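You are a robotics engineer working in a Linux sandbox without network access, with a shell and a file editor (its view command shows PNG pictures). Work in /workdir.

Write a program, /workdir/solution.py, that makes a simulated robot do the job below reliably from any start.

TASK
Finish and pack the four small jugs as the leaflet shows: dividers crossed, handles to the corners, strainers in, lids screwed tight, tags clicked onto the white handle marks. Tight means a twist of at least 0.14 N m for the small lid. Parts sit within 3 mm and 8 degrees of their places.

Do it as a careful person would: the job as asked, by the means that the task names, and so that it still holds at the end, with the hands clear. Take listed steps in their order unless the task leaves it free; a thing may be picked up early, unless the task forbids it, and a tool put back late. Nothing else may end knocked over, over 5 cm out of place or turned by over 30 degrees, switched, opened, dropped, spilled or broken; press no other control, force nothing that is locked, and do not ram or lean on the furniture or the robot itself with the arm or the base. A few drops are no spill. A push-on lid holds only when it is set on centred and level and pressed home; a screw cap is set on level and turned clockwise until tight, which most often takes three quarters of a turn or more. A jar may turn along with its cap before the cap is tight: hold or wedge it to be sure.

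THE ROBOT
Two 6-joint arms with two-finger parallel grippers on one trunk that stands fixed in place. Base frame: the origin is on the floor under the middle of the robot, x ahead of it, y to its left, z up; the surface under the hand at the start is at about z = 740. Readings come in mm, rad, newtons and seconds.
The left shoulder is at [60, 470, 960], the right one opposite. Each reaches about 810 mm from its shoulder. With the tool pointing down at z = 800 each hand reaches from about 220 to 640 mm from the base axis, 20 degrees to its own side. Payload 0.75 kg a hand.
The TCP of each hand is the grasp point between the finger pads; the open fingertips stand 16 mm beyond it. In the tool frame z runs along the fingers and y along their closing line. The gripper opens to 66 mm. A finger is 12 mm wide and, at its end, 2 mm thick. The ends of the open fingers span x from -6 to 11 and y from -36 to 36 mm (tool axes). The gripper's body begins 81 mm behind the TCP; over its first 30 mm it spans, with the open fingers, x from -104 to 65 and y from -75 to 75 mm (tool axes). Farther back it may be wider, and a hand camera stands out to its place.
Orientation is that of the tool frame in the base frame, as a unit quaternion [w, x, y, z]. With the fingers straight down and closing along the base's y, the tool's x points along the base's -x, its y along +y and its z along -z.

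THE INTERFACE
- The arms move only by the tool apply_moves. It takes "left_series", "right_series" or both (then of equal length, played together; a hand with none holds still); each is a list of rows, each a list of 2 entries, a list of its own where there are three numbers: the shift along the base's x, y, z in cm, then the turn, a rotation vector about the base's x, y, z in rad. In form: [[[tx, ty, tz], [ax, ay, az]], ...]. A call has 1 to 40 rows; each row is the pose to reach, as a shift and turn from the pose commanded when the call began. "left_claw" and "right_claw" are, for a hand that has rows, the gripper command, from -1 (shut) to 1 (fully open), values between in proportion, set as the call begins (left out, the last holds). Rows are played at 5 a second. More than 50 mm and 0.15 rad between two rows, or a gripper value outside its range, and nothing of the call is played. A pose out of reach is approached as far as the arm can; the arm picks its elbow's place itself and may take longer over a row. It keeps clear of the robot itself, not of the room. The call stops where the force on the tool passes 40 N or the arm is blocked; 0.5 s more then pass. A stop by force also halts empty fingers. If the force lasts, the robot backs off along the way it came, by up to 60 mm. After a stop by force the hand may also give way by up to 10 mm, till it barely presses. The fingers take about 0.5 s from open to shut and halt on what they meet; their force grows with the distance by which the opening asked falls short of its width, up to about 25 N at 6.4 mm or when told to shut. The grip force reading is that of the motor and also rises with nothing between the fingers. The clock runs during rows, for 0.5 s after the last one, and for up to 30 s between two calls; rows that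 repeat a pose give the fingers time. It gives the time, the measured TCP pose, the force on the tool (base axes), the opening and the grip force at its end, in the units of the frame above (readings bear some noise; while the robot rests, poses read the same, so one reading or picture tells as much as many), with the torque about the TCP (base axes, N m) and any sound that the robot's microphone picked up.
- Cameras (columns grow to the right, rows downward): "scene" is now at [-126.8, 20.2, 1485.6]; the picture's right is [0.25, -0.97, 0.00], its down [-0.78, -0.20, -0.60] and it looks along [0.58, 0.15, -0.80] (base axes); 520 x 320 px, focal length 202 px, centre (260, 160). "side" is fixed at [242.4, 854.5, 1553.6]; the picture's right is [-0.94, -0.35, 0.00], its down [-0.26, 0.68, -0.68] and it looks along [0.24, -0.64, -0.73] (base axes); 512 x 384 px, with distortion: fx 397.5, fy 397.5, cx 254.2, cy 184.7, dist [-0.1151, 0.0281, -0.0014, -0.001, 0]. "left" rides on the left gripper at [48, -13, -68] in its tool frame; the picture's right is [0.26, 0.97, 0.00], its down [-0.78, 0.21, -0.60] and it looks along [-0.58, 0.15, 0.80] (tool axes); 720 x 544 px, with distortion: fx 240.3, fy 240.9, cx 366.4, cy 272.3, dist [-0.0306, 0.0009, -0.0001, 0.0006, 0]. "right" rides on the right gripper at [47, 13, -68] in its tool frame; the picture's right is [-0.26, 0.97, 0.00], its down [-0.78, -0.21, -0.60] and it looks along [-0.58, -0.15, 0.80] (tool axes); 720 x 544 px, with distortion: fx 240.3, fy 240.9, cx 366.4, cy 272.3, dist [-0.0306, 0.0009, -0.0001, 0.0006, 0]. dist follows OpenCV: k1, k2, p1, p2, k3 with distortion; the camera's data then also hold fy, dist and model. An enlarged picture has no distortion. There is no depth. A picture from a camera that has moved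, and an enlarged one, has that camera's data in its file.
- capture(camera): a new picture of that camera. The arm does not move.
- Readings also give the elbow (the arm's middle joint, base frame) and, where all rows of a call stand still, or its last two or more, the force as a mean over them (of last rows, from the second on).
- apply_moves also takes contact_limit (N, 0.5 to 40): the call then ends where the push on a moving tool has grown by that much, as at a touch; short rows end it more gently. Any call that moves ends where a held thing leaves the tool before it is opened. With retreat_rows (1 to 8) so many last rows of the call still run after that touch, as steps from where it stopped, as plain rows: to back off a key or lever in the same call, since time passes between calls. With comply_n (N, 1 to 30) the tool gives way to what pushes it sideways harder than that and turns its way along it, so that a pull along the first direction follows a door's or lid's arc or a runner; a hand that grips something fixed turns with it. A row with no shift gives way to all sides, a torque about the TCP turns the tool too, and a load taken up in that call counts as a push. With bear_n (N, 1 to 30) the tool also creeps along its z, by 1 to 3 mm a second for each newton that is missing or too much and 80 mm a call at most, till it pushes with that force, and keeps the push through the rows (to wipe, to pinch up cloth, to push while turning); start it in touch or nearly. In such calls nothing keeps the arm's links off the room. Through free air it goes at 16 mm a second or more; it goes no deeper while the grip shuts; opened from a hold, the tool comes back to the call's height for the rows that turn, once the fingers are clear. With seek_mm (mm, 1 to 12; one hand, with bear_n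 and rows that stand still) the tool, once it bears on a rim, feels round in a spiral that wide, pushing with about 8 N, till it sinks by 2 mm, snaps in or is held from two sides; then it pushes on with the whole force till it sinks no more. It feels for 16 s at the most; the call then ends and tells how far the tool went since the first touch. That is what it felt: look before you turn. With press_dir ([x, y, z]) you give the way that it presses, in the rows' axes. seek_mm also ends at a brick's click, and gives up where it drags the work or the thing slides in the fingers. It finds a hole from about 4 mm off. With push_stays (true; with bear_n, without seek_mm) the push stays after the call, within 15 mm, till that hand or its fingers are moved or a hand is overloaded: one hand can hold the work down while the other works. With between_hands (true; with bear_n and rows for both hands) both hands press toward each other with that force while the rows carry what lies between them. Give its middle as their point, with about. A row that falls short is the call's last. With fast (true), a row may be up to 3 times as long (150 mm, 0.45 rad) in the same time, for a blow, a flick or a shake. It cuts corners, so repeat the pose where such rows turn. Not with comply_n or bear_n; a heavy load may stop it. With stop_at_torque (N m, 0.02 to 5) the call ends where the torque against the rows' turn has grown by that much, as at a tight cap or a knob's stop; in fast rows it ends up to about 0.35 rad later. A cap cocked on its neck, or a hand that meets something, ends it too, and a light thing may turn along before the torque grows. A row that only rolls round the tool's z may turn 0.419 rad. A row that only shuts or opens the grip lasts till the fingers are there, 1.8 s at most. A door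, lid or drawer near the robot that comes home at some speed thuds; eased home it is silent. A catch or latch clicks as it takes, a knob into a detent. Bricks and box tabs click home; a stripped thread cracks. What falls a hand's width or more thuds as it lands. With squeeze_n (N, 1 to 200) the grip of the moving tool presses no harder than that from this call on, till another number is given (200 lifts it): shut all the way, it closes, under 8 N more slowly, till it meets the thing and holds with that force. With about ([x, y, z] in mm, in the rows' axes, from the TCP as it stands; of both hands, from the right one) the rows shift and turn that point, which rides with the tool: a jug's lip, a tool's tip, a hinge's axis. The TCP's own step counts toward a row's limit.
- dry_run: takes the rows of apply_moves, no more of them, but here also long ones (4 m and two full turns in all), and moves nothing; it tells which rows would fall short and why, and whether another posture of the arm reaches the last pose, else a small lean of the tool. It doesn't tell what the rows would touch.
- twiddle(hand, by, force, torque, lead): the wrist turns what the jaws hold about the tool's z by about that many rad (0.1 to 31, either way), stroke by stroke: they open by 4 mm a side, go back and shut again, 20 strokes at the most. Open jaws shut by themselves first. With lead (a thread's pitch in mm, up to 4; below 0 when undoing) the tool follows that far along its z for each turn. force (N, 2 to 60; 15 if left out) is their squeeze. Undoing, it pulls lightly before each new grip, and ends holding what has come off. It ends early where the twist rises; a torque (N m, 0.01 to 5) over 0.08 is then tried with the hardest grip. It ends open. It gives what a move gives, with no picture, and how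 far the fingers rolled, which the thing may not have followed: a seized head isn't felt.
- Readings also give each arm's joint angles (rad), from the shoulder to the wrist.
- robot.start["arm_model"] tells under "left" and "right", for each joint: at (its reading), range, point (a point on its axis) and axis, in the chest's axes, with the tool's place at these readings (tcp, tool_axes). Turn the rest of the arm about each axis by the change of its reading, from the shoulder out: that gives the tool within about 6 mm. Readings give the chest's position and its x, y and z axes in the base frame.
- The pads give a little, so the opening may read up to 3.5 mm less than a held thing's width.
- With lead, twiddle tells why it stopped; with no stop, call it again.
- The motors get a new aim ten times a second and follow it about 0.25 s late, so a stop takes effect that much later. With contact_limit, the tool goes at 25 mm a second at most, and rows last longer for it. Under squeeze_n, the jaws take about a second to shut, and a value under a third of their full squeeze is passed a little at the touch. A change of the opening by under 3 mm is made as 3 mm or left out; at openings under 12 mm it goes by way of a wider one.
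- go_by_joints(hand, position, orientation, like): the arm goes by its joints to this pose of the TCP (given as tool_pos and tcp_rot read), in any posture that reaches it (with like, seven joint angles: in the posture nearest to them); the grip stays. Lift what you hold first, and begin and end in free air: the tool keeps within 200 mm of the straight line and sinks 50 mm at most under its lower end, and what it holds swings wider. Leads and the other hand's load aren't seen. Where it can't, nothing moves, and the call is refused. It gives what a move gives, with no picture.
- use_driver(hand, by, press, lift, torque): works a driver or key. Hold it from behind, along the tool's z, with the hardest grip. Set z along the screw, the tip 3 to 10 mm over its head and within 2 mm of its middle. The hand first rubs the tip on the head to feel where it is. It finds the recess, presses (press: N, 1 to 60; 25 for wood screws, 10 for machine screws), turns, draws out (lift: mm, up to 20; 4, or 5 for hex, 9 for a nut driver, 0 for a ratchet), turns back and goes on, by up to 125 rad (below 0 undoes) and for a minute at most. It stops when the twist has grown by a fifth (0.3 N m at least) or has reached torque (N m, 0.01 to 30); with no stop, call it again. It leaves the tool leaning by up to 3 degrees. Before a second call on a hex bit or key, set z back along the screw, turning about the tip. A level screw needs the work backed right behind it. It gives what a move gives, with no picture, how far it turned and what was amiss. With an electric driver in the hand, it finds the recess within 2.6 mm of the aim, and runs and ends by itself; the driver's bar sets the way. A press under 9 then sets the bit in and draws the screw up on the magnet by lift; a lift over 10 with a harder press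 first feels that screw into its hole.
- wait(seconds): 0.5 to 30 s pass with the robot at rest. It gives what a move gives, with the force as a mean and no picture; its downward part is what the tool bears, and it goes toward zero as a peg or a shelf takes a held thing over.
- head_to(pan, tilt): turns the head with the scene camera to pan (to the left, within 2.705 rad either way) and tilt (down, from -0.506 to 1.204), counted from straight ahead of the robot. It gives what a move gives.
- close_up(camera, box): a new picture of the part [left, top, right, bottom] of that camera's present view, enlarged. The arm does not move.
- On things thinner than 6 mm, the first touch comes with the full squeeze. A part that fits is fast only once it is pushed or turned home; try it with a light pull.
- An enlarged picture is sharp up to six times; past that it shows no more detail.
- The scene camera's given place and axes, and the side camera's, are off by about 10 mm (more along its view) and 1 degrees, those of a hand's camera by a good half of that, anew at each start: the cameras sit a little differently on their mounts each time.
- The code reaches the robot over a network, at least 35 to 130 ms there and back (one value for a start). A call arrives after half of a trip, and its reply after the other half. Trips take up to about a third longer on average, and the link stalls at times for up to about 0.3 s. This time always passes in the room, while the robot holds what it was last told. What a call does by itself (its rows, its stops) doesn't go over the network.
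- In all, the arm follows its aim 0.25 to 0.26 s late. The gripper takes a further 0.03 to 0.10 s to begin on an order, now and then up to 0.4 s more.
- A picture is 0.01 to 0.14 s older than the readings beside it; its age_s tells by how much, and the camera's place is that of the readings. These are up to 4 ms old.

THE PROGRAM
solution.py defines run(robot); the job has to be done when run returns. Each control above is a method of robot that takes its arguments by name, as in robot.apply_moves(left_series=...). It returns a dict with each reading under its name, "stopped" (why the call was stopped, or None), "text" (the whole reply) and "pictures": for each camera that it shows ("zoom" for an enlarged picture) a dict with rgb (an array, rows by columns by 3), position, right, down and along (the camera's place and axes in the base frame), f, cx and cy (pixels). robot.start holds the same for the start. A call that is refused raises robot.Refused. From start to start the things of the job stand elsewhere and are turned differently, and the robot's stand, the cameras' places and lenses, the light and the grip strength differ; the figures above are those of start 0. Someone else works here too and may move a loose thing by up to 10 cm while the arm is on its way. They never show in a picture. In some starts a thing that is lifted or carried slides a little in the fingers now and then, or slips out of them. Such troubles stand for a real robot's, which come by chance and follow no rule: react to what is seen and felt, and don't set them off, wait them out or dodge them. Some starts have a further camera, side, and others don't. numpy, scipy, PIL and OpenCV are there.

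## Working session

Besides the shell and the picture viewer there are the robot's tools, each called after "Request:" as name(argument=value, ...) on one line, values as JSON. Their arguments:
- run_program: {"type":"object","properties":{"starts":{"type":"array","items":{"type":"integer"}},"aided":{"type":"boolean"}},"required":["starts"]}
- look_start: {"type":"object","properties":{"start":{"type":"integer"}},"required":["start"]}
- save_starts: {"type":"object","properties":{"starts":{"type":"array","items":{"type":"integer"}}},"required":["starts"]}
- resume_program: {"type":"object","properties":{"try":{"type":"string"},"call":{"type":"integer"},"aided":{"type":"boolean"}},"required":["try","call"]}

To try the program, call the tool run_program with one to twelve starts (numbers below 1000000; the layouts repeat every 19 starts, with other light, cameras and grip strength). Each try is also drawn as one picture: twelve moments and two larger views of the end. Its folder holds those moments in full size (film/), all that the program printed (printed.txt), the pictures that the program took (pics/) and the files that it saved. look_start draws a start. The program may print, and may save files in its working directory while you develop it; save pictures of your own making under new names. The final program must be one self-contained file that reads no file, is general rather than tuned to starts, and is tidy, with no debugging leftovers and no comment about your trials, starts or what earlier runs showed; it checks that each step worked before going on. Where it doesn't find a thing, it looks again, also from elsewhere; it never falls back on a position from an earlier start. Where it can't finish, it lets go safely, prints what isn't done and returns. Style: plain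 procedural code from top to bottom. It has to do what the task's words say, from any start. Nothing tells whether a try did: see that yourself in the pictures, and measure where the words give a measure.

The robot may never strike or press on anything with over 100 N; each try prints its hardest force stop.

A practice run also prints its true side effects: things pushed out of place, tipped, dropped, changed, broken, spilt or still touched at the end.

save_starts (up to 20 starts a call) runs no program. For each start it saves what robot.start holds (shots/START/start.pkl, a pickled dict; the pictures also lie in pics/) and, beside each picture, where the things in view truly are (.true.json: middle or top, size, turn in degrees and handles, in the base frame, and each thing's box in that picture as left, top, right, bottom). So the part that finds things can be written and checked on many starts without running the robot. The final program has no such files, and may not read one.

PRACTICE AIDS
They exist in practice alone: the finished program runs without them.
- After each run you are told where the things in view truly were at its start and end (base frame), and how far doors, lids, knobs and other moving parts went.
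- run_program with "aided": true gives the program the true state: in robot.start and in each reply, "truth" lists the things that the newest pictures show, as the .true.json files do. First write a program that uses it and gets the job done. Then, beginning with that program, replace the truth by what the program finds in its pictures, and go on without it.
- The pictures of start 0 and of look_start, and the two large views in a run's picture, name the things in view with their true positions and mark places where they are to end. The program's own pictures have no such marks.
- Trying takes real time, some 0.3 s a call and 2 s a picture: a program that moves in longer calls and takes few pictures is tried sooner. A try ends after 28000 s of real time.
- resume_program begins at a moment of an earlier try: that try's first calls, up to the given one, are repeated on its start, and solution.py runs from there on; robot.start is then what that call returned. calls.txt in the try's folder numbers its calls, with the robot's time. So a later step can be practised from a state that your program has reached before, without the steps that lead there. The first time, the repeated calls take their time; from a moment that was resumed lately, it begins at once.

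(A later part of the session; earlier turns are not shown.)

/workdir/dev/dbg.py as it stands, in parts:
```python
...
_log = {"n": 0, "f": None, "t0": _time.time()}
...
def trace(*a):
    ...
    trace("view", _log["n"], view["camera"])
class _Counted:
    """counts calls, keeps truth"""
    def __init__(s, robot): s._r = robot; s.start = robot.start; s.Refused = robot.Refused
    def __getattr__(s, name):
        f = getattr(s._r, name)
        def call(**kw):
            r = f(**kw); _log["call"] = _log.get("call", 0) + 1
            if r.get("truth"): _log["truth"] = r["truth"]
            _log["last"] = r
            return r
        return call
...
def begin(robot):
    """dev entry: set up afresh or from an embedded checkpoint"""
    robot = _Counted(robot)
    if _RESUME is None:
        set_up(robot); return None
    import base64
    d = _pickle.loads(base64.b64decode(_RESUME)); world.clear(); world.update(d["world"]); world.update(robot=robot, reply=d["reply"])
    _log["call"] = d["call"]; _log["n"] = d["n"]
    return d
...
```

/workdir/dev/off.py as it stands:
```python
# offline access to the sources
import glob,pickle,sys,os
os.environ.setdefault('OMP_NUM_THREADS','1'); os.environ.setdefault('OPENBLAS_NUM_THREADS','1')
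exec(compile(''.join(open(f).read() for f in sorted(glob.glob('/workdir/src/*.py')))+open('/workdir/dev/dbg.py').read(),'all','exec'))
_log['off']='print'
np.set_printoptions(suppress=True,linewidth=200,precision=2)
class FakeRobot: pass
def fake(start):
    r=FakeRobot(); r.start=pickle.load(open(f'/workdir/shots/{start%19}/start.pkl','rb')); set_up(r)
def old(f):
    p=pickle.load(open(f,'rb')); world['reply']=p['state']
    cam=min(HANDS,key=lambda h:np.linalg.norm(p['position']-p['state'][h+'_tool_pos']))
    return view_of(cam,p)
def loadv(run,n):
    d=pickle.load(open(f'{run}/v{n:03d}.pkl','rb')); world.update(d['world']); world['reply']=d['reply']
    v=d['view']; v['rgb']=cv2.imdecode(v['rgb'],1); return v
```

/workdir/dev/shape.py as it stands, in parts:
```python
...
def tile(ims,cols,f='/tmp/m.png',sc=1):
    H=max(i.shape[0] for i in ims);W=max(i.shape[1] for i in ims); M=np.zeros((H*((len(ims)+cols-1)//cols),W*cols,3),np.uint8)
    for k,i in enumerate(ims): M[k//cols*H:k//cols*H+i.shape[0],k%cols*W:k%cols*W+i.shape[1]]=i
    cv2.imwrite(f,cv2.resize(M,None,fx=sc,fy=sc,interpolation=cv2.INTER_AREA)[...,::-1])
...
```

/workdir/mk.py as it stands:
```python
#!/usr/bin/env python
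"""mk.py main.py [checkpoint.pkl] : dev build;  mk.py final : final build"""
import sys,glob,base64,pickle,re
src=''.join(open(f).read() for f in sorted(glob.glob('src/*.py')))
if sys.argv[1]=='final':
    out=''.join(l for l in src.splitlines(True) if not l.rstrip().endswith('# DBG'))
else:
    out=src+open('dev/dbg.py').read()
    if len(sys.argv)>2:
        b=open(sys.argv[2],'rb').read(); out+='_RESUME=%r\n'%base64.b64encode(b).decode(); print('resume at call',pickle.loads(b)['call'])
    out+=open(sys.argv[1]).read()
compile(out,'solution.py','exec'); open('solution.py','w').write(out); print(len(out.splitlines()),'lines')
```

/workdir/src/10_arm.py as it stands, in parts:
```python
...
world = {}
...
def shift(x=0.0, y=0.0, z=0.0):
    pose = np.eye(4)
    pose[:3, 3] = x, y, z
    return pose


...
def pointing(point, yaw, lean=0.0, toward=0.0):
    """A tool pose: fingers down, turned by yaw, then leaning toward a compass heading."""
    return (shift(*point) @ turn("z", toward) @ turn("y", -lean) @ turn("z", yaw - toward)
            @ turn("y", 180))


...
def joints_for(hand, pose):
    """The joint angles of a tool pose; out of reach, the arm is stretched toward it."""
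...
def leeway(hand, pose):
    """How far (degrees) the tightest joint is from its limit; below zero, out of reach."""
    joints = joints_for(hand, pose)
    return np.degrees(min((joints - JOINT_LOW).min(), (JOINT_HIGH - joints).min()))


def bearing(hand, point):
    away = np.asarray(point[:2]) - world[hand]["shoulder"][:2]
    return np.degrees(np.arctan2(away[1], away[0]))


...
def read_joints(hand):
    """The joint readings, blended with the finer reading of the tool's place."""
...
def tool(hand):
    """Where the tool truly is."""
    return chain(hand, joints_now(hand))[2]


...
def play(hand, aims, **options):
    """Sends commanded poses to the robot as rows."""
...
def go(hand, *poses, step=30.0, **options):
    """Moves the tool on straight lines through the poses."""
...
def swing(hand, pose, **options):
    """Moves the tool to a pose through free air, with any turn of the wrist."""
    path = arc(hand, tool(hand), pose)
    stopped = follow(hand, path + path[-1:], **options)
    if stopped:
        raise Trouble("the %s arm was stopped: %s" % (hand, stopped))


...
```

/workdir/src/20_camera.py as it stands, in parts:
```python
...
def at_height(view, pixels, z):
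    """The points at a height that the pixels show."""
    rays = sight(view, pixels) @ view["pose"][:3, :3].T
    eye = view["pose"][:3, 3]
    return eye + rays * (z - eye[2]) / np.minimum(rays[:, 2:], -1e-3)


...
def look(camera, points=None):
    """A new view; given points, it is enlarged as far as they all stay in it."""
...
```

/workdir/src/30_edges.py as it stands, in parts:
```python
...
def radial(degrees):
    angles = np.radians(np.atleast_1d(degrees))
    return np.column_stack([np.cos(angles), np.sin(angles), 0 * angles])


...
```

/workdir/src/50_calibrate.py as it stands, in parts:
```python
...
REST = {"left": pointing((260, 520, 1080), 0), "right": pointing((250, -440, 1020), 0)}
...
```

```bash
cd /workdir && sed -n '/^def run/,$p' runs/006_start5/solution.py; cat dev/fr2.py | head -30; grep -E "play|settle" runs/008_start0/log.txt | sed -n '45,70p' | cut -c1-130
```

```text
def run(robot):
    import io,contextlib
    init(robot); rng=np.random.default_rng(1); L=[]
    def note(h,kind):
        r=S['r']; L.append(dict(h=h,kind=kind,cmd=ik(h,*S['cmd'][h]),q=canon(h,r[h+'_joint angles']),pose=pose(h),F=r[h+'_ft_force'],M=r[h+'_moment'],t=r['t']))
    t0=time.time()
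    with contextlib.redirect_stdout(io.StringIO()):
      go('right',[230,-400,1070])
      for h,ps in [('left',[[400,260,1000],[510,160,980],[330,0,900],[380,560,1020]]),('right',[[330,-50,900],[500,-200,930]])]:
        if h=='right': go('left',[230,450,1100],ori(0))
        for k,p in enumerate(ps):
            R=ori(bearing(h,p)+20,10 if k!=1 else 20,bearing(h,p))
            go(h,np.array(p)*[1,1,0]+[-30,0,1020],R)
            if k==0:
                Rq=Rot.from_matrix(R).as_quat()
                S['r']=robot.go_by_joints(hand=h,position=list(p),orientation=list(np.roll(Rq,1))); S['cmd'][h]=(np.array(p,float),R); note(h,'gbj')
            go(h,p,R); note(h,'big')
            q0=ik(h,p,R); q=q0.copy(); d=np.ones(6)
            for i in range(40):
                d=np.where(rng.random(6)<0.2,-d,d); d=np.where(abs(q-q0)>0.04,-np.sign(q-q0),d)
                q=q+d*np.radians(rng.choice([0.15,0.4,1.0]))*rng.uniform(0.5,1.5,6)
                go(h,*fk(h,q),hold=int(rng.choice([0,0,3]))); note(h,'small')
                if i%20==19: S['r']=robot.wait(seconds=5); note(h,'wait')
            go(h,S['cmd'][h][0]*[1,1,0]+[-30,0,1020])
    pickle.dump(L,open('L.pkl','wb')); print(time.time()-t0)
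import sys; sys.path.insert(0,'dev')
from kin import *
L=pickle.load(open('runs/006_start10/L.pkl','rb'))
C=np.degrees([l['cmd'] for l in L]); Q=np.degrees([l['q'] for l in L])
for i in range(1,26): 
    l=L[i]; pt,ax,t,R=fk(l['h'],l['q']); F=np.array(l['F']); M=np.array(l['M'])
    print(l['kind'][0],round(l['t']-L[i-1]['t'],1),C[i]-C[i-1],Q[i]-C[i],np.array([ax[j]@(M+np.cross(t-pt[j],F)/1000) for j in range(6)]),M)
T=np.array([grav(l['h'],l['q']) for l in L])
for k in range(0,len(L),43): print(T[k+10],np.percentile((Q-C)[k:k+43,1:3],[5,95],axis=0).T.ravel())
99.7 settle right [-0.15  0.1   1.29] [ 0.17 -0.03 -0.04]
101.7 play right 7 {} at [ 421.67 -233.29  980.44] lag [-0.38 -2.59 -4.79 -0.17  1.09 -0.34] F [8.4, 6.4, 0.6] M [-0.05, 0.12, -0.
101.7 settle right [-1.67  3.29 -0.44] [-0.34  0.11  0.47]
102.7 play right 2 {} at [ 419.84 -230.81  980.03] lag [-2.15 -4.58  0.74  0.44  0.41 -0.13] F [-6.2, -5.1, -2.8] M [0.16, -0.1, 0
102.7 settle right [ 0.16  0.81 -0.03] [ 0.04  0.22 -0.19]
103.6 play right 2 {} at [ 420.   -230.64  980.1 ] lag [-1.69 -5.73  0.94  0.2  -0.03  0.09] F [-5.8, -4.7, -1.5] M [0.02, -0.1, 0
103.6 settle right [-0.    0.64 -0.1 ] [ 0.03  0.26 -0.2 ]
105.3 play right 5 {} at [ 538.63 -153.78  974.18] lag [-3.24 -6.34 -5.04  0.02  0.8   0.34] F [-9.8, -7.3, -2.4] M [0.06, 0.06, -
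105.3 settle right [1.37 3.78 5.82] [ 0.14 -0.13 -0.16]
106.3 play right 2 {} at [ 538.33 -149.13  980.19] lag [-4.16 -4.39 -3.88  0.03  0.67  0.08] F [-13.3, -9.0, -3.5] M [0.14, -0.06,
106.3 settle right [ 1.67 -0.87 -0.19] [0.04 0.13 0.22]
107.3 play right 2 {} at [ 541.42 -148.22  979.16] lag [-2.83 -1.93 -4.64 -0.2   0.41  0.36] F [-14.3, -9.6, -3.6] M [0.0, -0.19, 
107.3 settle right [-1.42 -1.78  0.84] [ 0.01  0.04 -0.28]
108.2 play right 2 {} at [ 541.   -148.11  979.91] lag [ -1.37   0.24 -17.65  -0.45   1.33   0.4 ] F [15.9, 12.3, 3.5] M [-0.14, 0
108.2 settle right [-1.   -1.89  0.09] [-0.47  0.22  0.04]
109.2 play right 2 {} at [ 538.27 -151.65  982.32] lag [ -2.36  -0.24 -15.24  -0.46   1.56   0.22] F [-4.0, -3.7, -5.7] M [0.12, -
109.2 settle right [ 1.73  1.65 -2.32] [ 0.37 -0.4   0.15]
110.1 play right 2 {} at [ 540.71 -149.38  982.24] lag [ -1.86  -0.77 -13.81  -0.7    1.4    0.18] F [2.5, 2.4, -1.1] M [-0.15, 0.
110.1 settle right [-0.71 -0.62 -2.24] [-0.22  0.31  0.01]
111.1 play right 2 {} at [ 540.89 -149.02  982.42] lag [ -1.17  -0.02 -11.83  -0.28   1.16   0.09] F [1.6, 1.2, -1.2] M [-0.06, -0
111.1 settle right [-0.89 -0.98 -2.42] [-0.41  0.33  0.05]
112.0 play right 2 {} at [ 538.92 -152.01  978.98] lag [ -1.81  -0.46 -13.45  -0.53   1.44   0.16] F [-4.3, -3.3, -3.5] M [0.06, -
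112.0 settle right [1.08 2.01 1.02] [ 0.57 -0.35  0.04]
113.0 play right 2 {} at [ 542.55 -147.95  988.15] lag [-1.47 -0.62 -9.86 -0.37  1.12  0.23] F [-7.6, -7.0, -4.7] M [0.06, -0.16, 
116.4 play right 14 {} at [ 253.44 -441.65 1021.7 ] lag [ 2.47 -1.21  4.07  0.66 -0.34 -0.22] F [6.0, 1.0, 2.2] M [-0.05, -0.19, -
```

```bash
cd /workdir && python dev/fr2.py | cut -c1-200
```

```text
b 0.8 [0. 0. 0. 0. 0. 0.] [ 0.02  0.17  0.97 -0.    0.07  0.  ] [ 0.11  0.49  2.39  0.09  1.57 -0.02] [0.16 0.14 0.03]
s 1.4 [ 0.14  0.16 -0.08  0.19  0.16  0.12] [-0.06  0.53  0.53 -0.07  0.2   0.05] [-0.53  0.27  1.04 -0.33  0.74 -0.  ] [ 0.03  0.21 -0.01]
s 0.9 [ 0.5   0.31 -0.39 -0.59  0.58  0.49] [-0.16  0.21  0.92 -0.11 -0.27  0.08] [ 0.04  0.34  2.26  0.08  1.24 -0.  ] [-0.05 -0.19  0.01]
s 0.8 [ 0.51  0.45  0.57 -0.22  0.41 -0.38] [-0.04  0.17  0.36 -0.07 -0.28  0.17] [ 0.17 -0.65 -0.17  0.06  0.06  0.02] [-0.12 -0.13 -0.02]
s 0.8 [-0.4   0.5   0.26 -0.53  0.47 -0.51] [ 0.08  0.24  0.1   0.23 -0.18 -0.11] [-0.07 -0.58  0.03  0.06  0.13  0.  ] [-0.03 -0.24  0.01]
s 1.4 [ 0.97  0.77 -0.51  1.15  1.22 -1.34] [-0.04  0.38  0.55 -0.17 -0.09  0.13] [-0.23  0.29  1.87 -0.16  0.99 -0.  ] [-0.14 -0.13  0.  ]
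s 0.9 [ 0.21  0.14 -0.16  0.08 -0.18  0.21] [-0.13  0.47  0.71 -0.25  0.09 -0.02] [ 0.28  0.46  2.6   0.06  1.42 -0.03] [-0.14 -0.13  0.03]
s 1.4 [ 0.56 -1.33 -0.66  0.88 -0.82  1.19] [-0.06  1.57  0.97 -0.03 -0.01 -0.3 ] [ 0.12  1.57  0.71 -0.04 -0.16 -0.03] [0.   0.17 0.02]
s 0.8 [-0.35 -0.49  0.46  0.37 -0.55 -0.45] [ 0.29  1.95  0.51 -0.24  0.54  0.04] [0.17 1.75 1.09 0.01 0.01 0.01] [ 0.    0.17 -0.02]
s 0.9 [-0.09 -0.11  0.19 -0.18 -0.09 -0.13] [ 0.15  1.89  0.21 -0.06  0.52  0.  ] [-0.08  0.55 -0.72 -0.09 -0.63 -0.01] [0.04 0.18 0.01]
s 0.8 [-0.38 -0.35  0.24 -0.28 -0.31 -0.33] [ 0.12  1.72  0.08  0.11  0.14 -0.07] [-0.17  0.11 -1.99  0.03 -1.28  0.04] [ 0.16  0.13 -0.03]
s 0.8 [-1.42 -1.19  1.   -0.58 -0.99 -0.71] [ 0.17  1.71 -0.23  0.    0.33  0.07] [-0.18 -0.32 -2.83  0.03 -1.68  0.07] [ 0.14  0.09 -0.06]
s 1.1 [ 1.46 -0.9   0.8  -1.35 -0.62 -1.23] [-0.04  1.69 -0.34  0.09  0.55  0.15] [ 0.08 -0.28 -2.97  0.   -1.76  0.01] [ 0.07  0.16 -0.02]
s 0.9 [-0.18 -0.15  0.12 -0.13 -0.22  0.11] [ 0.14  1.67 -0.23  0.22  0.37 -0.01] [-0.13 -0.12 -2.7  -0.05 -1.67  0.02] [ 0.1   0.12 -0.02]
s 0.8 [-0.52 -0.99  1.47 -0.79 -1.25  0.94] [ 0.08  1.58 -0.16  0.2   0.24 -0.09] [ 0.15  0.04 -2.28  0.13 -1.41  0.02] [ 0.18  0.12 -0.01]
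s 1.4 [-0.17  0.2  -0.17 -0.13 -0.19  0.08] [ 0.02  1.27  0.01  0.22  0.32 -0.17] [ 0.14  0.3  -1.1   0.1  -0.75  0.02] [ 0.12  0.13 -0.02]
s 0.9 [-0.19  0.17 -0.2   0.18  0.17  0.12] [ 0.16  1.1   0.33  0.03 -0.14 -0.17] [ 0.35 -0.2  -2.09  0.18 -1.17  0.01] [ 0.14  0.14 -0.01]
s 0.8 [-0.17  0.08 -0.1   0.18  0.16  0.1 ] [ 0.32  1.02  0.43 -0.26 -0.18  0.01] [ 0.02  0.33 -0.03  0.11 -0.29  0.05] [ 0.   -0.16 -0.03]
s 0.8 [-0.22  0.27 -0.28 -0.41  0.38  0.58] [ 0.14  0.75  0.71  0.04 -0.51 -0.05] [ 0.04  0.41  0.2   0.09 -0.21  0.03] [-0.05 -0.19 -0.01]
s 1.0 [-0.13  0.09 -0.16 -0.11  0.11 -0.12] [ 0.04  0.66  0.76  0.16 -0.39  0.06] [0.05 0.68 0.86 0.12 0.12 0.06] [-0.06 -0.18 -0.05]
s 1.4 [ 0.66  0.89 -0.52 -0.58 -0.72 -0.91] [-0.33  0.46  0.59  0.28  0.1  -0.22] [0.16 0.37 1.39 0.13 0.91 0.01] [ 0.11  0.14 -0.01]
w 5.6 [0. 0. 0. 0. 0. 0.] [-0.21  0.46  0.42  0.17  0.21 -0.22] [-0.28  0.07  1.21 -0.01  0.77  0.02] [ 0.07 -0.07  0.  ]
s 0.8 [ 0.22  0.19 -0.13  0.09 -0.13  0.13] [-0.15  0.39  0.55 -0.04  0.34  0.05] [-0.11 -0.34  1.18  0.04  1.05  0.02] [ 0.11  0.06 -0.01]
s 0.9 [ 0.14  0.09  0.17  0.17  0.08 -0.2 ] [-0.06  0.47  0.38 -0.1   0.26  0.13] [-0.02  0.33  1.54 -0.04  0.89 -0.02] [-0.05  0.03  0.01]
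s 0.8 [0.59 0.46 0.58 0.34 0.5  0.23] [-0.13  0.36 -0.2  -0.32 -0.12 -0.09] [-0.19 -1.09 -1.36 -0.2  -0.5  -0.04] [-0.1  -0.07  0.04]
[ 0.    5.13  3.5  -0.04  0.16 -0.  ] [ 0.17  1.74 -0.23  0.96]
[ 0.    7.33  3.66 -0.03  0.26 -0.01] [ 0.49  2.38 -0.51  0.73]
[ 0.    7.9   3.58 -0.05  0.24 -0.  ] [ 0.41  2.38 -0.39  0.65]
[ 0.    3.45  3.54 -0.03  0.16 -0.  ] [ 0.17  1.39 -0.21  0.84]
[ 0.    7.17  3.27 -0.01  0.16 -0.  ] [ 0.28  2.   -0.17  0.94]
[ 0.    6.92  3.43 -0.04  0.25 -0.  ] [ 0.34  2.04 -0.12  1.04]Traceback (most recent call last):
  File "/workdir/dev/fr2.py", line 9, in <module>
    for k in range(0,len(L),43): print(T[k+10],np.percentile((Q-C)[k:k+43,1:3],[5,95],axis=0).T.ravel())
                                       ~^^^^^^
IndexError: index 268 is out of bounds for axis 0 with size 260
```

```bash
cd /workdir && python -c "
import pickle
for t in pickle.load(open('runs/008_start0/truth.pkl','rb')): print(t)" | cut -c1-220; python - <<'E'
exec(open('/workdir/dev/off.py').read()); exec(open('/workdir/dev/shape.py').read())
tile([loadv('runs/008_start0',n)['rgb'] for n in range(16,22)],3,sc=0.8)
E
```

```text
{'name': 'display carton', 'centre': [489.0, 194.0, 790.0], 'size': [251.0, 251.0, 100.0], 'yaw': -90.0, 'tilt': 0, 'foot_top_z': [740.0, 840.0]}
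{'name': 'card divider', 'centre': [535.0, -90.0, 785.0], 'size': [240.0, 56.0, 90.0], 'yaw': -90.0, 'tilt': 0, 'foot_top_z': [740.0, 830.0]}
{'name': 'card divider', 'centre': [618.0, -72.0, 785.0], 'size': [240.0, 56.0, 90.0], 'yaw': -99.0, 'tilt': 180, 'foot_top_z': [740.0, 830.0]}
{'name': 'small jug', 'centre': [383.0, 412.0, 826.0], 'size': [128.0, 88.0, 172.0], 'yaw': -2.0, 'tilt': 0, 'foot_top_z': [740.0, 912.0]}
{'name': 'tea strainer', 'centre': [404.0, 26.0, 767.0], 'size': [42.0, 42.0, 54.0], 'yaw': -86.0, 'tilt': 0, 'foot_top_z': [740.0, 794.0]}
{'name': 'small jug', 'centre': [353.0, 533.0, 826.0], 'size': [128.0, 88.0, 172.0], 'yaw': -5.0, 'tilt': 0, 'foot_top_z': [740.0, 912.0]}
{'name': 'tea strainer', 'centre': [407.0, -57.0, 767.0], 'size': [42.0, 42.0, 54.0], 'yaw': -103.0, 'tilt': 0, 'foot_top_z': [740.0, 794.0]}
{'name': 'small jug', 'centre': [566.0, 418.0, 826.0], 'size': [128.0, 88.0, 172.0], 'yaw': 19.0, 'tilt': 0, 'foot_top_z': [740.0, 912.0]}
{'name': 'tea strainer', 'centre': [412.0, -131.0, 767.0], 'size': [42.0, 42.0, 54.0], 'yaw': -92.0, 'tilt': 0, 'foot_top_z': [740.0, 794.0]}
{'name': 'small jug', 'centre': [632.0, 583.0, 826.0], 'size': [128.0, 88.0, 172.0], 'yaw': -9.0, 'tilt': 0, 'foot_top_z': [740.0, 912.0]}
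{'name': 'tea strainer', 'centre': [515.0, -258.0, 767.0], 'size': [42.0, 42.0, 54.0], 'yaw': -88.0, 'tilt': 0, 'foot_top_z': [740.0, 794.0]}
{'name': 'small lid', 'centre': [311.0, 36.0, 756.0], 'size': [73.0, 59.0, 32.0], 'yaw': 38.0, 'tilt': 0, 'foot_top_z': [740.0, 772.0]}
{'name': 'clip tag', 'centre': [460.0, -14.0, 780.0], 'size': [36.0, 21.0, 55.0], 'yaw': -90.0, 'tilt': 0, 'foot_top_z': [753.0, 808.0]}
{'name': 'small lid', 'centre': [311.0, -52.0, 756.0], 'size': [73.0, 59.0, 32.0], 'yaw': 32.0, 'tilt': 0, 'foot_top_z': [740.0, 772.0]}
{'name': 'clip tag', 'centre': [460.0, -68.0, 780.0], 'size': [36.0, 21.0, 55.0], 'yaw': -90.0, 'tilt': 0, 'foot_top_z': [753.0, 808.0]}
{'name': 'small lid', 'centre': [312.0, -141.0, 756.0], 'size': [73.0, 59.0, 32.0], 'yaw': 43.0, 'tilt': 0, 'foot_top_z': [740.0, 772.0]}
```

View /tmp/m.png

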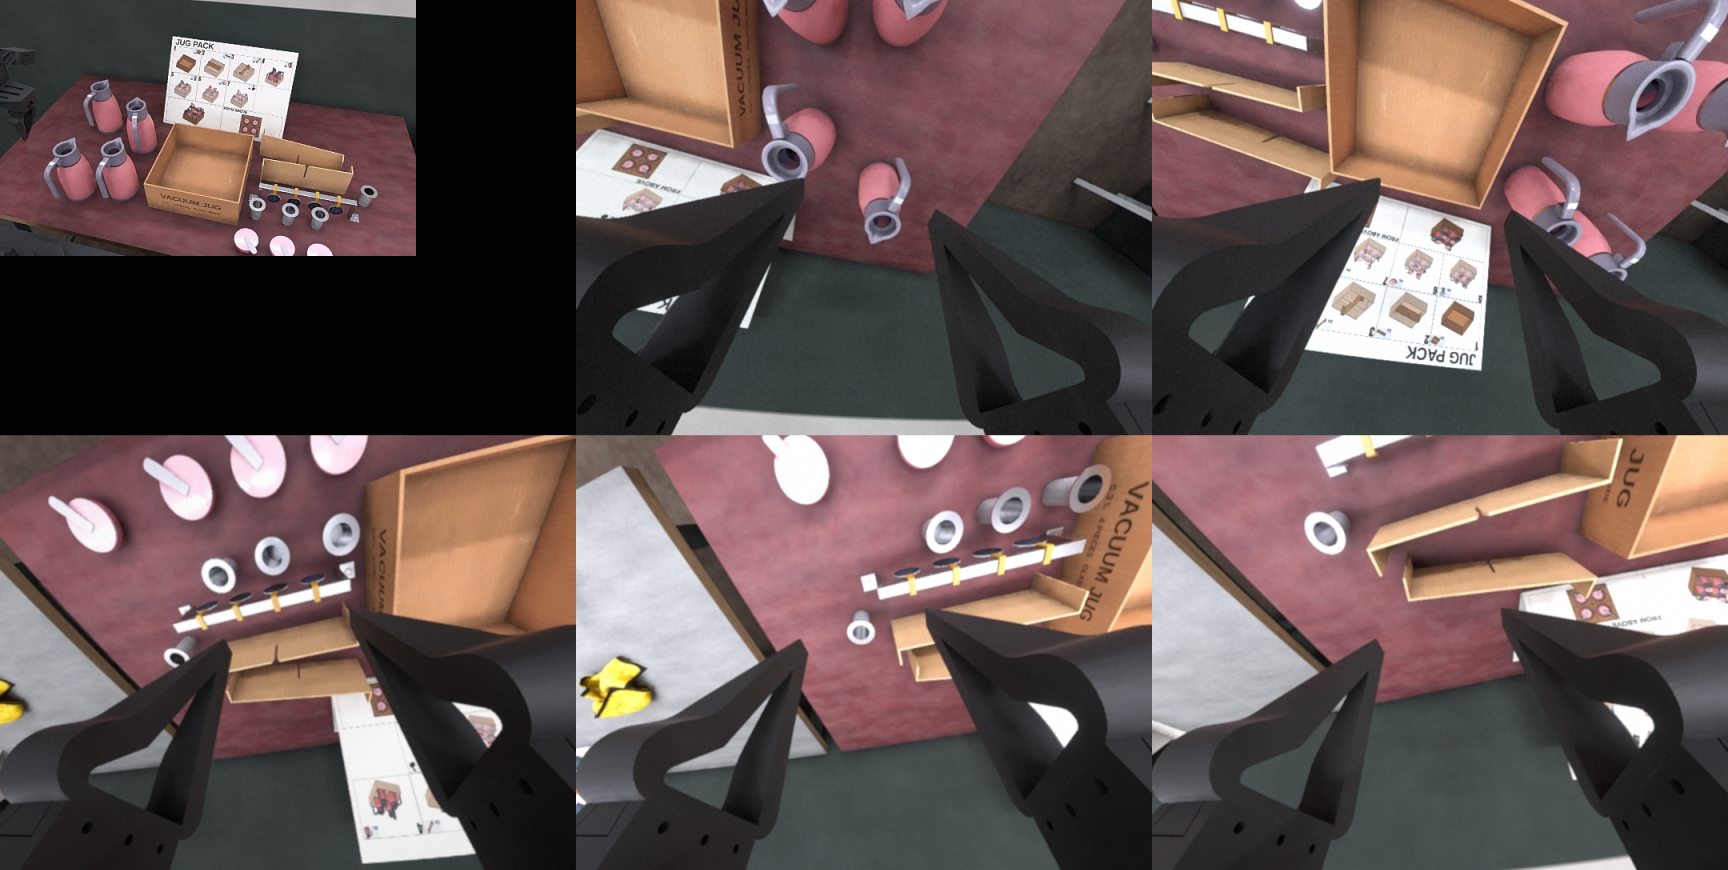

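```bash
cd /workdir && cat > dev/e3.py <<'E'
def shot(h,target,toward,lean,dist,rad,safe,x=22):
    P=pointing(target,toward,lean,toward)@shift(-x,0,-dist)
    if leeway(h,P)<0: trace('skip',target,toward,lean,leeway(h,P)); return
    for _ in (0,):
        a=tool(h).copy(); b=P.copy(); a[2,3]=max(a[2,3],safe); b[2,3]=max(b[2,3],safe)
        go(h,a); swing(h,b); go(h,P)
    pts=np.array(target)+rad*np.r_[np.eye(3),-np.eye(3)]
    v=look(h,pts); trace('shot',v['n'],target,toward,lean)
def run(robot):
    begin(robot)
    J=(373,531); L=(332,-275)
    for tw,ln in ((0,0),(-90,5),(90,5),(-150,10)): shot('left',(J[0]-15,J[1],900),tw,ln,70,70,980)
    shot('left',(350,531,850),-90,60,130,100,980); shot('left',(350,531,830),-90,82,135,100,980); shot('left',(345,531,885),-80,82,100,55,980)
    shot('left',(640,580,860),0,45,130,100,980); shot('left',(640,580,850),-40,60,130,100,980);  shot('left',(570,420,880),-30,30,100,70,980)
    for tw in (0,-90,60): shot('left',(489,194,840),tw,0,150,200,980,x=0)
    for tw,ln in ((0,0),(-90,0),(120,0)): shot('left',(311,36,768),tw,ln,65,50,900)
    for tw,ln in ((0,0),(-90,0),(60,0)): shot('left',(404,26,785),tw,ln,70,35,900)
    shot('left',(460,-14,795),-90,25,70,35,900); shot('left',(460,-14,795),0,25,75,35,900); shot('left',(460,-14,795),-45,30,75,35,900)
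    go('left',shift(z=120)@tool('left')); swing('left',REST['left'])
    for tw,ln in ((0,0),(90,0)): shot('right',(L[0],L[1],765),tw,ln,65,55,900)
    for tw,ln in ((90,55),(45,45),(80,68)): shot('right',(L[0],L[1],760),tw,ln,100,55,900,x=10)
    shot('right',(515,-258,770),60,55,100,40,900,x=10); shot('right',(515,-258,770),20,50,100,40,900,x=10); shot('right',(515,-258,780),0,0,60,35,900)
    for tw,ln in ((90,0),(90,30),(-90,0),(0,20),(20,45),(150,20)): shot('right',(460,-176,795),tw,ln,75,35,900)
    shot('right',(460,-176,792),90,68,110,32,900,x=10); shot('right',(460,-176,795),100,65,110,32,900,x=10)
    for tw,ln in ((0,25),(60,20),(90,20)): shot('right',(535,-90,820),tw,ln,110,130,920)
    shot('right',(535,-90,815),10,40,70,35,920); shot('right',(618,-72,790),30,35,140,140,920)
    P=pointing((420,-100,900),30); go('right',shift(z=40)@tool('right')); swing('right',P)
    R=[]
    def rec(k): R.append((k,joints_for('right',world['right']['aim']),read_joints('right')))
    for i in range(10): play('right',[world['right']['aim']]); rec('zero1')
    for i in range(6): play('right',[world['right']['aim']]*8); rec('zero8')
    for i in range(4): world['reply']=world['robot'].wait(seconds=1); rec('wait')
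    for i in range(12): play('right',[shift(z=-2)@world['right']['aim']]); rec('down')
    for i in range(12): play('right',[shift(-.2,.2,0)@world['right']['aim']]); rec('side')
    for i in range(8): play('right',[shift(-.2,.2,0)@world['right']['aim']],contact_limit=30); rec('sidecl')
    _pickle.dump(R,open('R.pkl','wb'))
E
python - <<'E'
exec(open('/workdir/dev/off.py').read())
v=loadv('runs/008_start0',19); print(at_height(v,[(93/.8,(525-435)/.8),(186/.8,(488-435)/.8)],767))
E
python mk.py dev/e3.py runs/008_start0/cp_cal.pkl
```

```text
[[ 311.69 -267.63  767.  ]
 [ 313.01 -133.42  767.  ]]
resume at call 32
886 lines
```

```bash
cd /workdir && sed -i 's/L=(332,-275)/L=(312,-268)/' dev/e3.py && python mk.py dev/e3.py runs/008_start0/cp_cal.pkl
```

```text
resume at call 32
886 lines
```

Request:
resume_program(try="008_start0", call=32)

```text
start 0: the program crashed; ended at 176 s after 74 calls; force stops 0; side effects: none; picture: runs/009_start0/film.png
truly, at the start (base frame, mm): display carton middle [489.0, 194.0, 790.0], turned -90.0 degrees; card divider middle [535.0, -90.0, 785.0], turned -90.0 degrees; card divider middle [618.0, -72.0, 785.0], turned -99.0 degrees; small jug middle [383.0, 412.0, 826.0], turned -2.0 degrees; tea strainer middle [404.0, 26.0, 767.0], turned -86.0 degrees; small jug middle [353.0, 533.0, 826.0], turned -5.0 degrees; tea strainer middle [407.0, -57.0, 767.0], turned -103.0 degrees; small jug middle [566.0, 418.0, 826.0], turned 19.0 degrees; tea strainer middle [412.0, -131.0, 767.0], turned -92.0 degrees; small jug middle [632.0, 583.0, 826.0], turned -9.0 degrees; tea strainer middle [515.0, -258.0, 767.0], turned -88.0 degrees; small lid middle [311.0, 36.0, 756.0], turned 38.0 degrees; clip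 tag middle [460.0, -14.0, 780.0], turned -90.0 degrees; small lid middle [311.0, -52.0, 756.0], turned 32.0 degrees; clip tag middle [460.0, -68.0, 780.0], turned -90.0 degrees; small lid middle [312.0, -141.0, 756.0], turned 43.0 degrees
truly, at the end (base frame, mm): display carton middle [489.0, 194.0, 790.0], turned -90.0 degrees; card divider middle [535.0, -90.0, 785.0], turned -90.0 degrees; card divider middle [618.0, -72.0, 785.0], turned -99.0 degrees; small jug middle [383.0, 412.0, 826.0], turned -2.0 degrees; tea strainer middle [404.0, 26.0, 767.0], turned -86.0 degrees; small jug middle [476.0, 578.0, 826.0], turned 30.0 degrees; tea strainer middle [407.0, -57.0, 767.0], turned -103.0 degrees; small jug middle [566.0, 418.0, 826.0], turned 19.0 degrees; tea strainer middle [412.0, -131.0, 767.0], turned -92.0 degrees; small jug middle [632.0, 583.0, 826.0], turned -9.0 degrees; tea strainer middle [515.0, -258.0, 767.0], turned -88.0 degrees; small lid middle [311.0, 36.0, 756.0], turned 38.0 degrees; clip tag middle [460.0, -14.0, 780.0], turned -90.0 degrees; small lid middle [311.0, -52.0, 756.0], turned 32.0 degrees; clip tag middle [460.0, -68.0, 780.0], turned -90.0 degrees; small lid middle [312.0, -141.0, 756.0], turned 43.0 degrees
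Traceback (most recent call last):
  File "solution.py", line 868, in run
    shot('left',(460,-14,795),-90,25,70,35,900); shot('left',(460,-14,795),0,25,75,35,900); shot('left',(460,-14,795),-45,30,75,35,900)
    ~~~~^^^^^^^^^^^^^^^^^^^^^^^^^^^^^^^^^^^^^^^
  File "solution.py", line 856, in shot
    go(h,a); swing(h,b); go(h,P)
    ~~^^^^^
  File "solution.py", line 300, in go
    path += line(hand, last, pose, step)
            ~~~~^^^^^^^^^^^^^^^^^^^^^^^^
  File "solution.py", line 276, in line
    raise Trouble("a place is out of the %s hand's reach" % hand)
<run_path>.Trouble: a place is out of the left hand's reach
```

```bash
cd /workdir && grep -E "shot|skip|play" runs/009_start0/log.txt | cut -c1-170 | sed -n '1,34p'; python - <<'E'
exec(open('/workdir/dev/off.py').read()); exec(open('/workdir/dev/shape.py').read())
tile([loadv('runs/009_start0',n)['rgb'] for n in range(15,27)],4,sc=0.6)
E
```

```text
64.5 play left 2 {} at [ 259.33  526.99 1079.86] lag [ 2.19 -0.81  1.61 -0.92 -0.17  0.02] F [3.3, -0.2, 1.2] M [0.03, -0.15, -0.02] gap 66.00 0.10 
66.2 play left 6 {} at [380.34 529.97 982.  ] lag [-3.3  -1.62  0.16 -0.78  0.31 -0.06] F [-5.7, -0.8, -2.1] M [0.09, -0.03, -0.03] gap 66.00 0.10 
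67.2 play left 2 {} at [379.75 530.72 970.81] lag [ 1.29 -2.44  3.98 -1.02 -0.6  -0.26] F [0.0, -0.2, 2.7] M [-0.03, 0.16, 0.01] gap 66.00 0.00 
67.2 shot 15 (358, 531, 900) 0 0
68.2 play left 2 {} at [378.63 530.77 980.91] lag [-2.14 -2.62 -5.88 -1.15  0.95 -0.02] F [0.3, 1.0, -3.5] M [-0.02, -0.21, 0.01] gap 66.00 0.00 
71.8 play left 15 {} at [355.13 516.02 980.8 ] lag [-0.12 -0.22  0.15 -0.77  1.92  0.44] F [4.0, 1.0, -0.6] M [0.05, -0.19, 0.01] gap 66.00 0.00 
72.7 play left 2 {} at [357.13 515.37 974.89] lag [ 0.09  0.2   2.76 -0.87  1.56  0.08] F [3.4, 0.5, 2.4] M [0.04, 0.2, -0.05] gap 66.00 0.00 
72.7 shot 16 (358, 531, 900) -90 5
73.8 play left 2 {} at [356.48 515.08 980.84] lag [-2.48 -0.86 -3.   -1.18  2.01  0.16] F [-1.1, -0.9, -3.6] M [0.01, -0.21, 0.02] gap 66.00 0.00 
79.3 play left 25 {} at [355.91 543.55 979.89] lag [-1.33  0.34  0.74 -0.19  0.22 -0.11] F [3.9, 1.6, 1.6] M [-0.11, 0.21, 0.0] gap 66.00 0.00 
80.9 play left 5 {} at [356.97 547.42 980.  ] lag [-0.77 -0.16  0.58  0.49  0.46 -0.24] F [2.3, 0.7, 0.4] M [-0.07, -0.06, 0.0] gap 66.00 0.00 
81.8 play left 2 {} at [357.57 546.7  971.97] lag [-0.53 -0.92  5.77  0.83 -0.45 -0.13] F [-0.3, -0.4, 2.9] M [0.02, 0.2, -0.05] gap 66.00 0.10 
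81.8 shot 17 (358, 531, 900) 90 5
82.8 play left 2 {} at [356.78 547.07 979.54] lag [-3.48 -1.12 -3.33  0.28  1.15 -0.07] F [1.9, 1.2, -4.2] M [-0.05, -0.16, 0.03] gap 66.00 0.00 
88.6 play left 26 {} at [350.56 534.23 977.94] lag [-3.69 -1.3   1.43 -1.15  1.33  0.26] F [-5.7, -1.4, -2.2] M [0.02, -0.19, 0.0] gap 66.00 0.10 
92.0 play left 14 {} at [349.51 527.61 981.13] lag [-3.36 -0.37  2.98  0.23  1.95 -0.05] F [-5.8, -1.5, -1.8] M [0.14, -0.16, -0.03] gap 66.00 0.00 
93.0 play left 2 {} at [348.63 526.39 973.45] lag [-1.01 -0.46  1.9  -0.04  2.28 -0.08] F [6.1, 1.7, 0.6] M [0.0, 0.16, -0.05] gap 66.00 0.00 
93.0 shot 18 (358, 531, 900) -150 10
94.0 play left 2 {} at [348.78 526.49 980.6 ] lag [-2.77 -0.85 -1.2  -0.16  2.24 -0.41] F [-1.1, -0.4, -4.2] M [0.0, -0.15, -0.01] gap 66.00 0.20 
97.4 play left 14 {} at [350.59 633.51 977.11] lag [-1.78 -0.91  1.14 -0.88  1.11 -0.72] F [-3.8, -5.0, -0.9] M [0.2, 0.02, 0.04] gap 66.00 0.00 
98.6 play left 3 {} at [349.98 630.94 932.36] lag [ 0.21 -0.05  5.29 -0.86  0.86 -0.57] F [0.3, 1.2, 2.6] M [-0.17, -0.01, -0.01] gap 66.00 0.00 
98.6 shot 19 (350, 531, 850) -90 60
99.8 play left 3 {} at [349.44 630.41 978.7 ] lag [-2.97 -0.81 -6.44 -2.13  1.92 -0.8 ] F [0.3, -0.2, -4.6] M [0.19, 0.02, 0.04] gap 66.00 0.00 
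101.1 play left 5 {} at [351.26 655.63 977.57] lag [-0.75 -7.12 -0.22  0.94  1.56 -0.64] F [-4.3, -6.3, 0.1] M [0.15, 0.06, 0.04] gap 66.00 0.00 
102.7 play left 5 {} at [352.96 658.24 865.34] lag [ 1.06 -6.31 -0.7   0.42  1.21 -0.67] F [-3.4, -4.9, 3.4] M [-0.19, -0.07, -0.02] gap 66.00 0.10 
102.7 shot 20 (350, 531, 830) -90 82
104.3 play left 5 {} at [353.83 657.33 977.8 ] lag [ -0.67  -3.47 -10.11  -0.52   2.02  -0.29] F [-0.6, 0.9, -4.2] M [0.21, 0.07, 0.07] gap 66.00 0.10 
105.7 play left 4 {} at [330.15 620.08 979.56] lag [ 1.12 -5.87 -3.15 -0.26  1.8  -1.1 ] F [3.9, 6.4, -3.1] M [-0.14, 0.05, -0.15] gap 66.00 0.00 
106.9 play left 3 {} at [330.53 622.9  919.3 ] lag [ 0.78 -7.54  2.33  0.53  1.19 -0.53] F [-2.1, -4.5, 3.2] M [-0.12, -0.02, -0.05] gap 66.00 0.00 
106.9 shot 21 (345, 531, 885) -80 82
108.4 play left 4 {} at [330.38 621.7  979.3 ] lag [-0.24 -6.05 -6.19 -0.47  2.02 -0.51] F [0.9, -0.9, -4.5] M [0.17, 0.04, -0.01] gap 66.00 0.10 
115.3 play left 32 {} at [563.95 581.18 974.86] lag [ -2.05  -4.01 -14.14  -1.68   3.65  -0.39] F [-0.1, 1.1, -4.1] M [-0.16, 0.11, -0.05] gap 66.00 0.10 
116.3 play left 2 {} at [563.27 579.75 968.56] lag [ 1.76 -3.18 -3.26 -0.94  2.13 -0.21] F [3.5, 2.6, 1.2] M [-0.14, 0.11, -0.06] gap 66.00 0.20 
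116.3 shot 22 (640, 580, 860) 0 45
```

View /tmp/m.png

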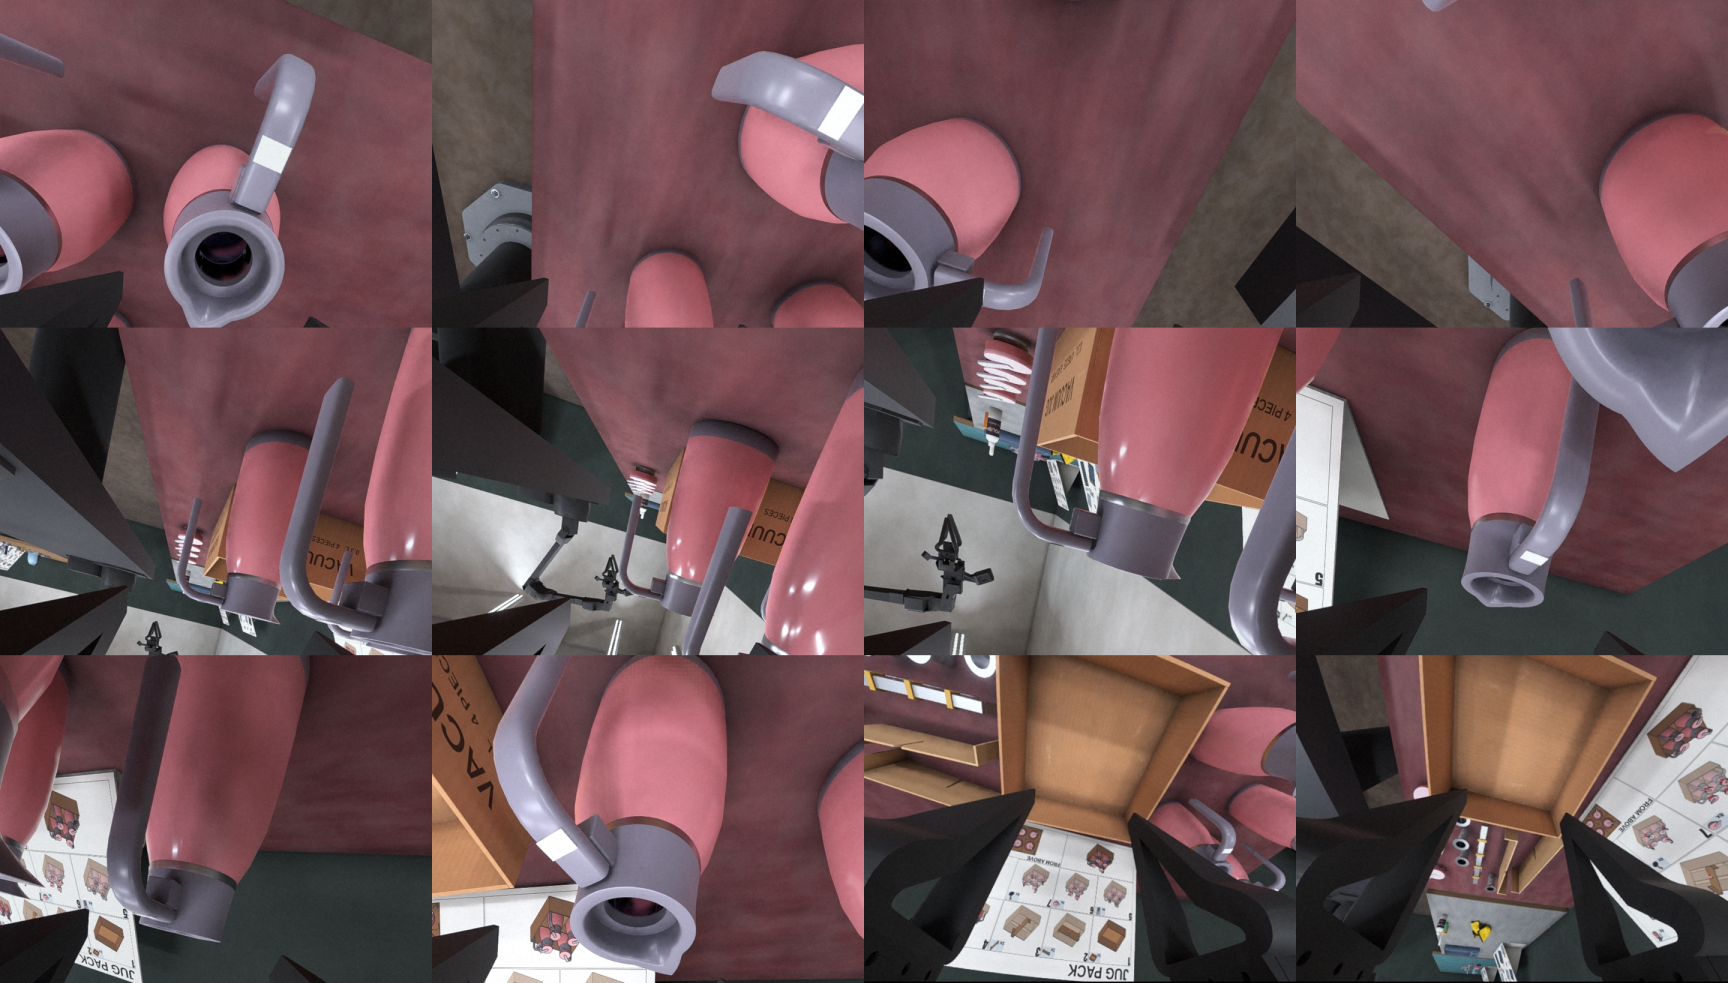

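```bash
cd /workdir
python - <<'E'
s=open('/workdir/dev/e3.py').read()
s=s.replace("        go(h,a); swing(h,b); go(h,P)\n","""        for m in (a,b):
            while leeway(h,m)<0: m[:3,3]-=5*radial(bearing(h,m[:3,3]))[0]
        go(h,a); swing(h,b); go(h,P)
""")
a=s.index("    for tw,ln in ((0,0),(-90,5)"); b=s.index("    shot('left',(460,-14,795),-90")
s=s[:a]+"    swing('left',pointing((380,60,950),0))\n"+s[b:]
s=s.replace("go('left',shift(z=120)@tool('left'))","go('left',shift(-50,50,120)@tool('left'))").replace("go('right',shift(z=40)@tool('right'))","go('right',shift(-30,-30,40)@tool('right'))")
open('/workdir/dev/e3.py','w').write(s)
E
python mk.py dev/e3.py runs/008_start0/cp_cal.pkl
```

```text
resume at call 32
883 lines
```

Request:
resume_program(try="008_start0", call=32)

```text
start 0: the simulator could not run this start; take another
```

```bash
cd /workdir; ls runs | tail -3; tail -5 runs/010_start0/log.txt | cut -c1-250; cat runs/010_start0/printed.txt | tail
```

```text
008_start6
009_start0
010_start0
137.1 play right 40 {} at [ 403.16 -427.6   835.4 ] lag [-2.72 -2.74 -0.62  0.71  1.52  0.22] F [6.2, 1.2, -2.6] M [-0.05, 0.13, -0.07] gap 66.00 0.10 
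145.1 play right 37 {} at [ 414.52 -289.7   891.35] lag [-1.24 -2.88 -0.76  0.23  0.86  0.26] F [5.4, 4.7, -3.1] M [0.05, -0.08, -0.07] gap 66.00 0.10 
146.4 play right 4 {} at [ 439.39 -280.84  834.22] lag [-6.52 -2.57  0.09  0.46  0.99  0.68] F [-4.7, -2.8, 3.3] M [-0.06, 0.14, 0.04] gap 66.00 0.00 
146.4 view 23 right
146.4 shot 23 (515, -258, 770) 20 50
```

```bash
cd /workdir
python - <<'E'
s=open('/workdir/dev/dbg.py').read()
s=s.replace("            r = f(**kw); _log","            _watch(); r = f(**kw); _log")
s=s.replace("class _Counted:",'''import faulthandler as _fh
_LIMIT = 2700
def _watch():
    if _log.get("off"): return
    if _time.time() - _log["t0"] > _LIMIT: raise SystemExit("watchdog: total time")
    _fh.dump_traceback_later(240, exit=True)
class _Counted:''')
s=s.replace("    robot = _Counted(robot)\n","    _watch(); robot = _Counted(robot)\n")
open('/workdir/dev/dbg.py','w').write(s)
E
timeout 60 python - <<'E'
exec(open('/workdir/dev/off.py').read()); exec(open('/workdir/dev/shape.py').read())
v=loadv('runs/010_start0',23); m=tool('right').copy(); m[2,3]=900
print(np.degrees(joints_for('right',m)))
for k in range(400):
    if leeway('right',m)>=0: break
    m[:3,3]-=5*radial(bearing('right',m[:3,3]))[0]
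print(k,m[:3,3],leeway('right',m))
tile([loadv('runs/010_start0',n)['rgb'] for n in range(15,24)],3,sc=0.75)
E
grep -E "shot|skip" runs/010_start0/log.txt; grep -E "shot|skip" runs/009_start0/log.txt | tail -11
```

```text
[  29.03    3.01  134.69 -133.29    7.4   139.28]
399 [  63.51 -468.25  900.  ] -9.262933769368523
74.6 shot 15 (460, -14, 795) -90 25
82.1 shot 16 (460, -14, 795) 0 25
88.3 shot 17 (460, -14, 795) -45 30
98.7 shot 18 (312, -268, 765) 0 0
104.8 shot 19 (312, -268, 765) 90 0
112.9 shot 20 (312, -268, 760) 90 55
120.2 shot 21 (312, -268, 760) 45 45
120.2 skip (312, -268, 760) 80 68 -9.09
127.1 shot 22 (515, -258, 770) 60 55
146.4 shot 23 (515, -258, 770) 20 50
123.6 shot 23 (640, 580, 850) -40 60
130.2 shot 24 (570, 420, 880) -30 30
136.9 shot 25 (489, 194, 840) 0 0
142.4 shot 26 (489, 194, 840) -90 0
149.6 shot 27 (489, 194, 840) 60 0
154.3 shot 28 (311, 36, 768) 0 0
160.4 shot 29 (311, 36, 768) -90 0
160.4 skip (311, 36, 768) 120 0 -9.96
166.4 shot 30 (404, 26, 785) 0 0
172.5 shot 31 (404, 26, 785) -90 0
175.5 shot 32 (404, 26, 785) 60 0
```

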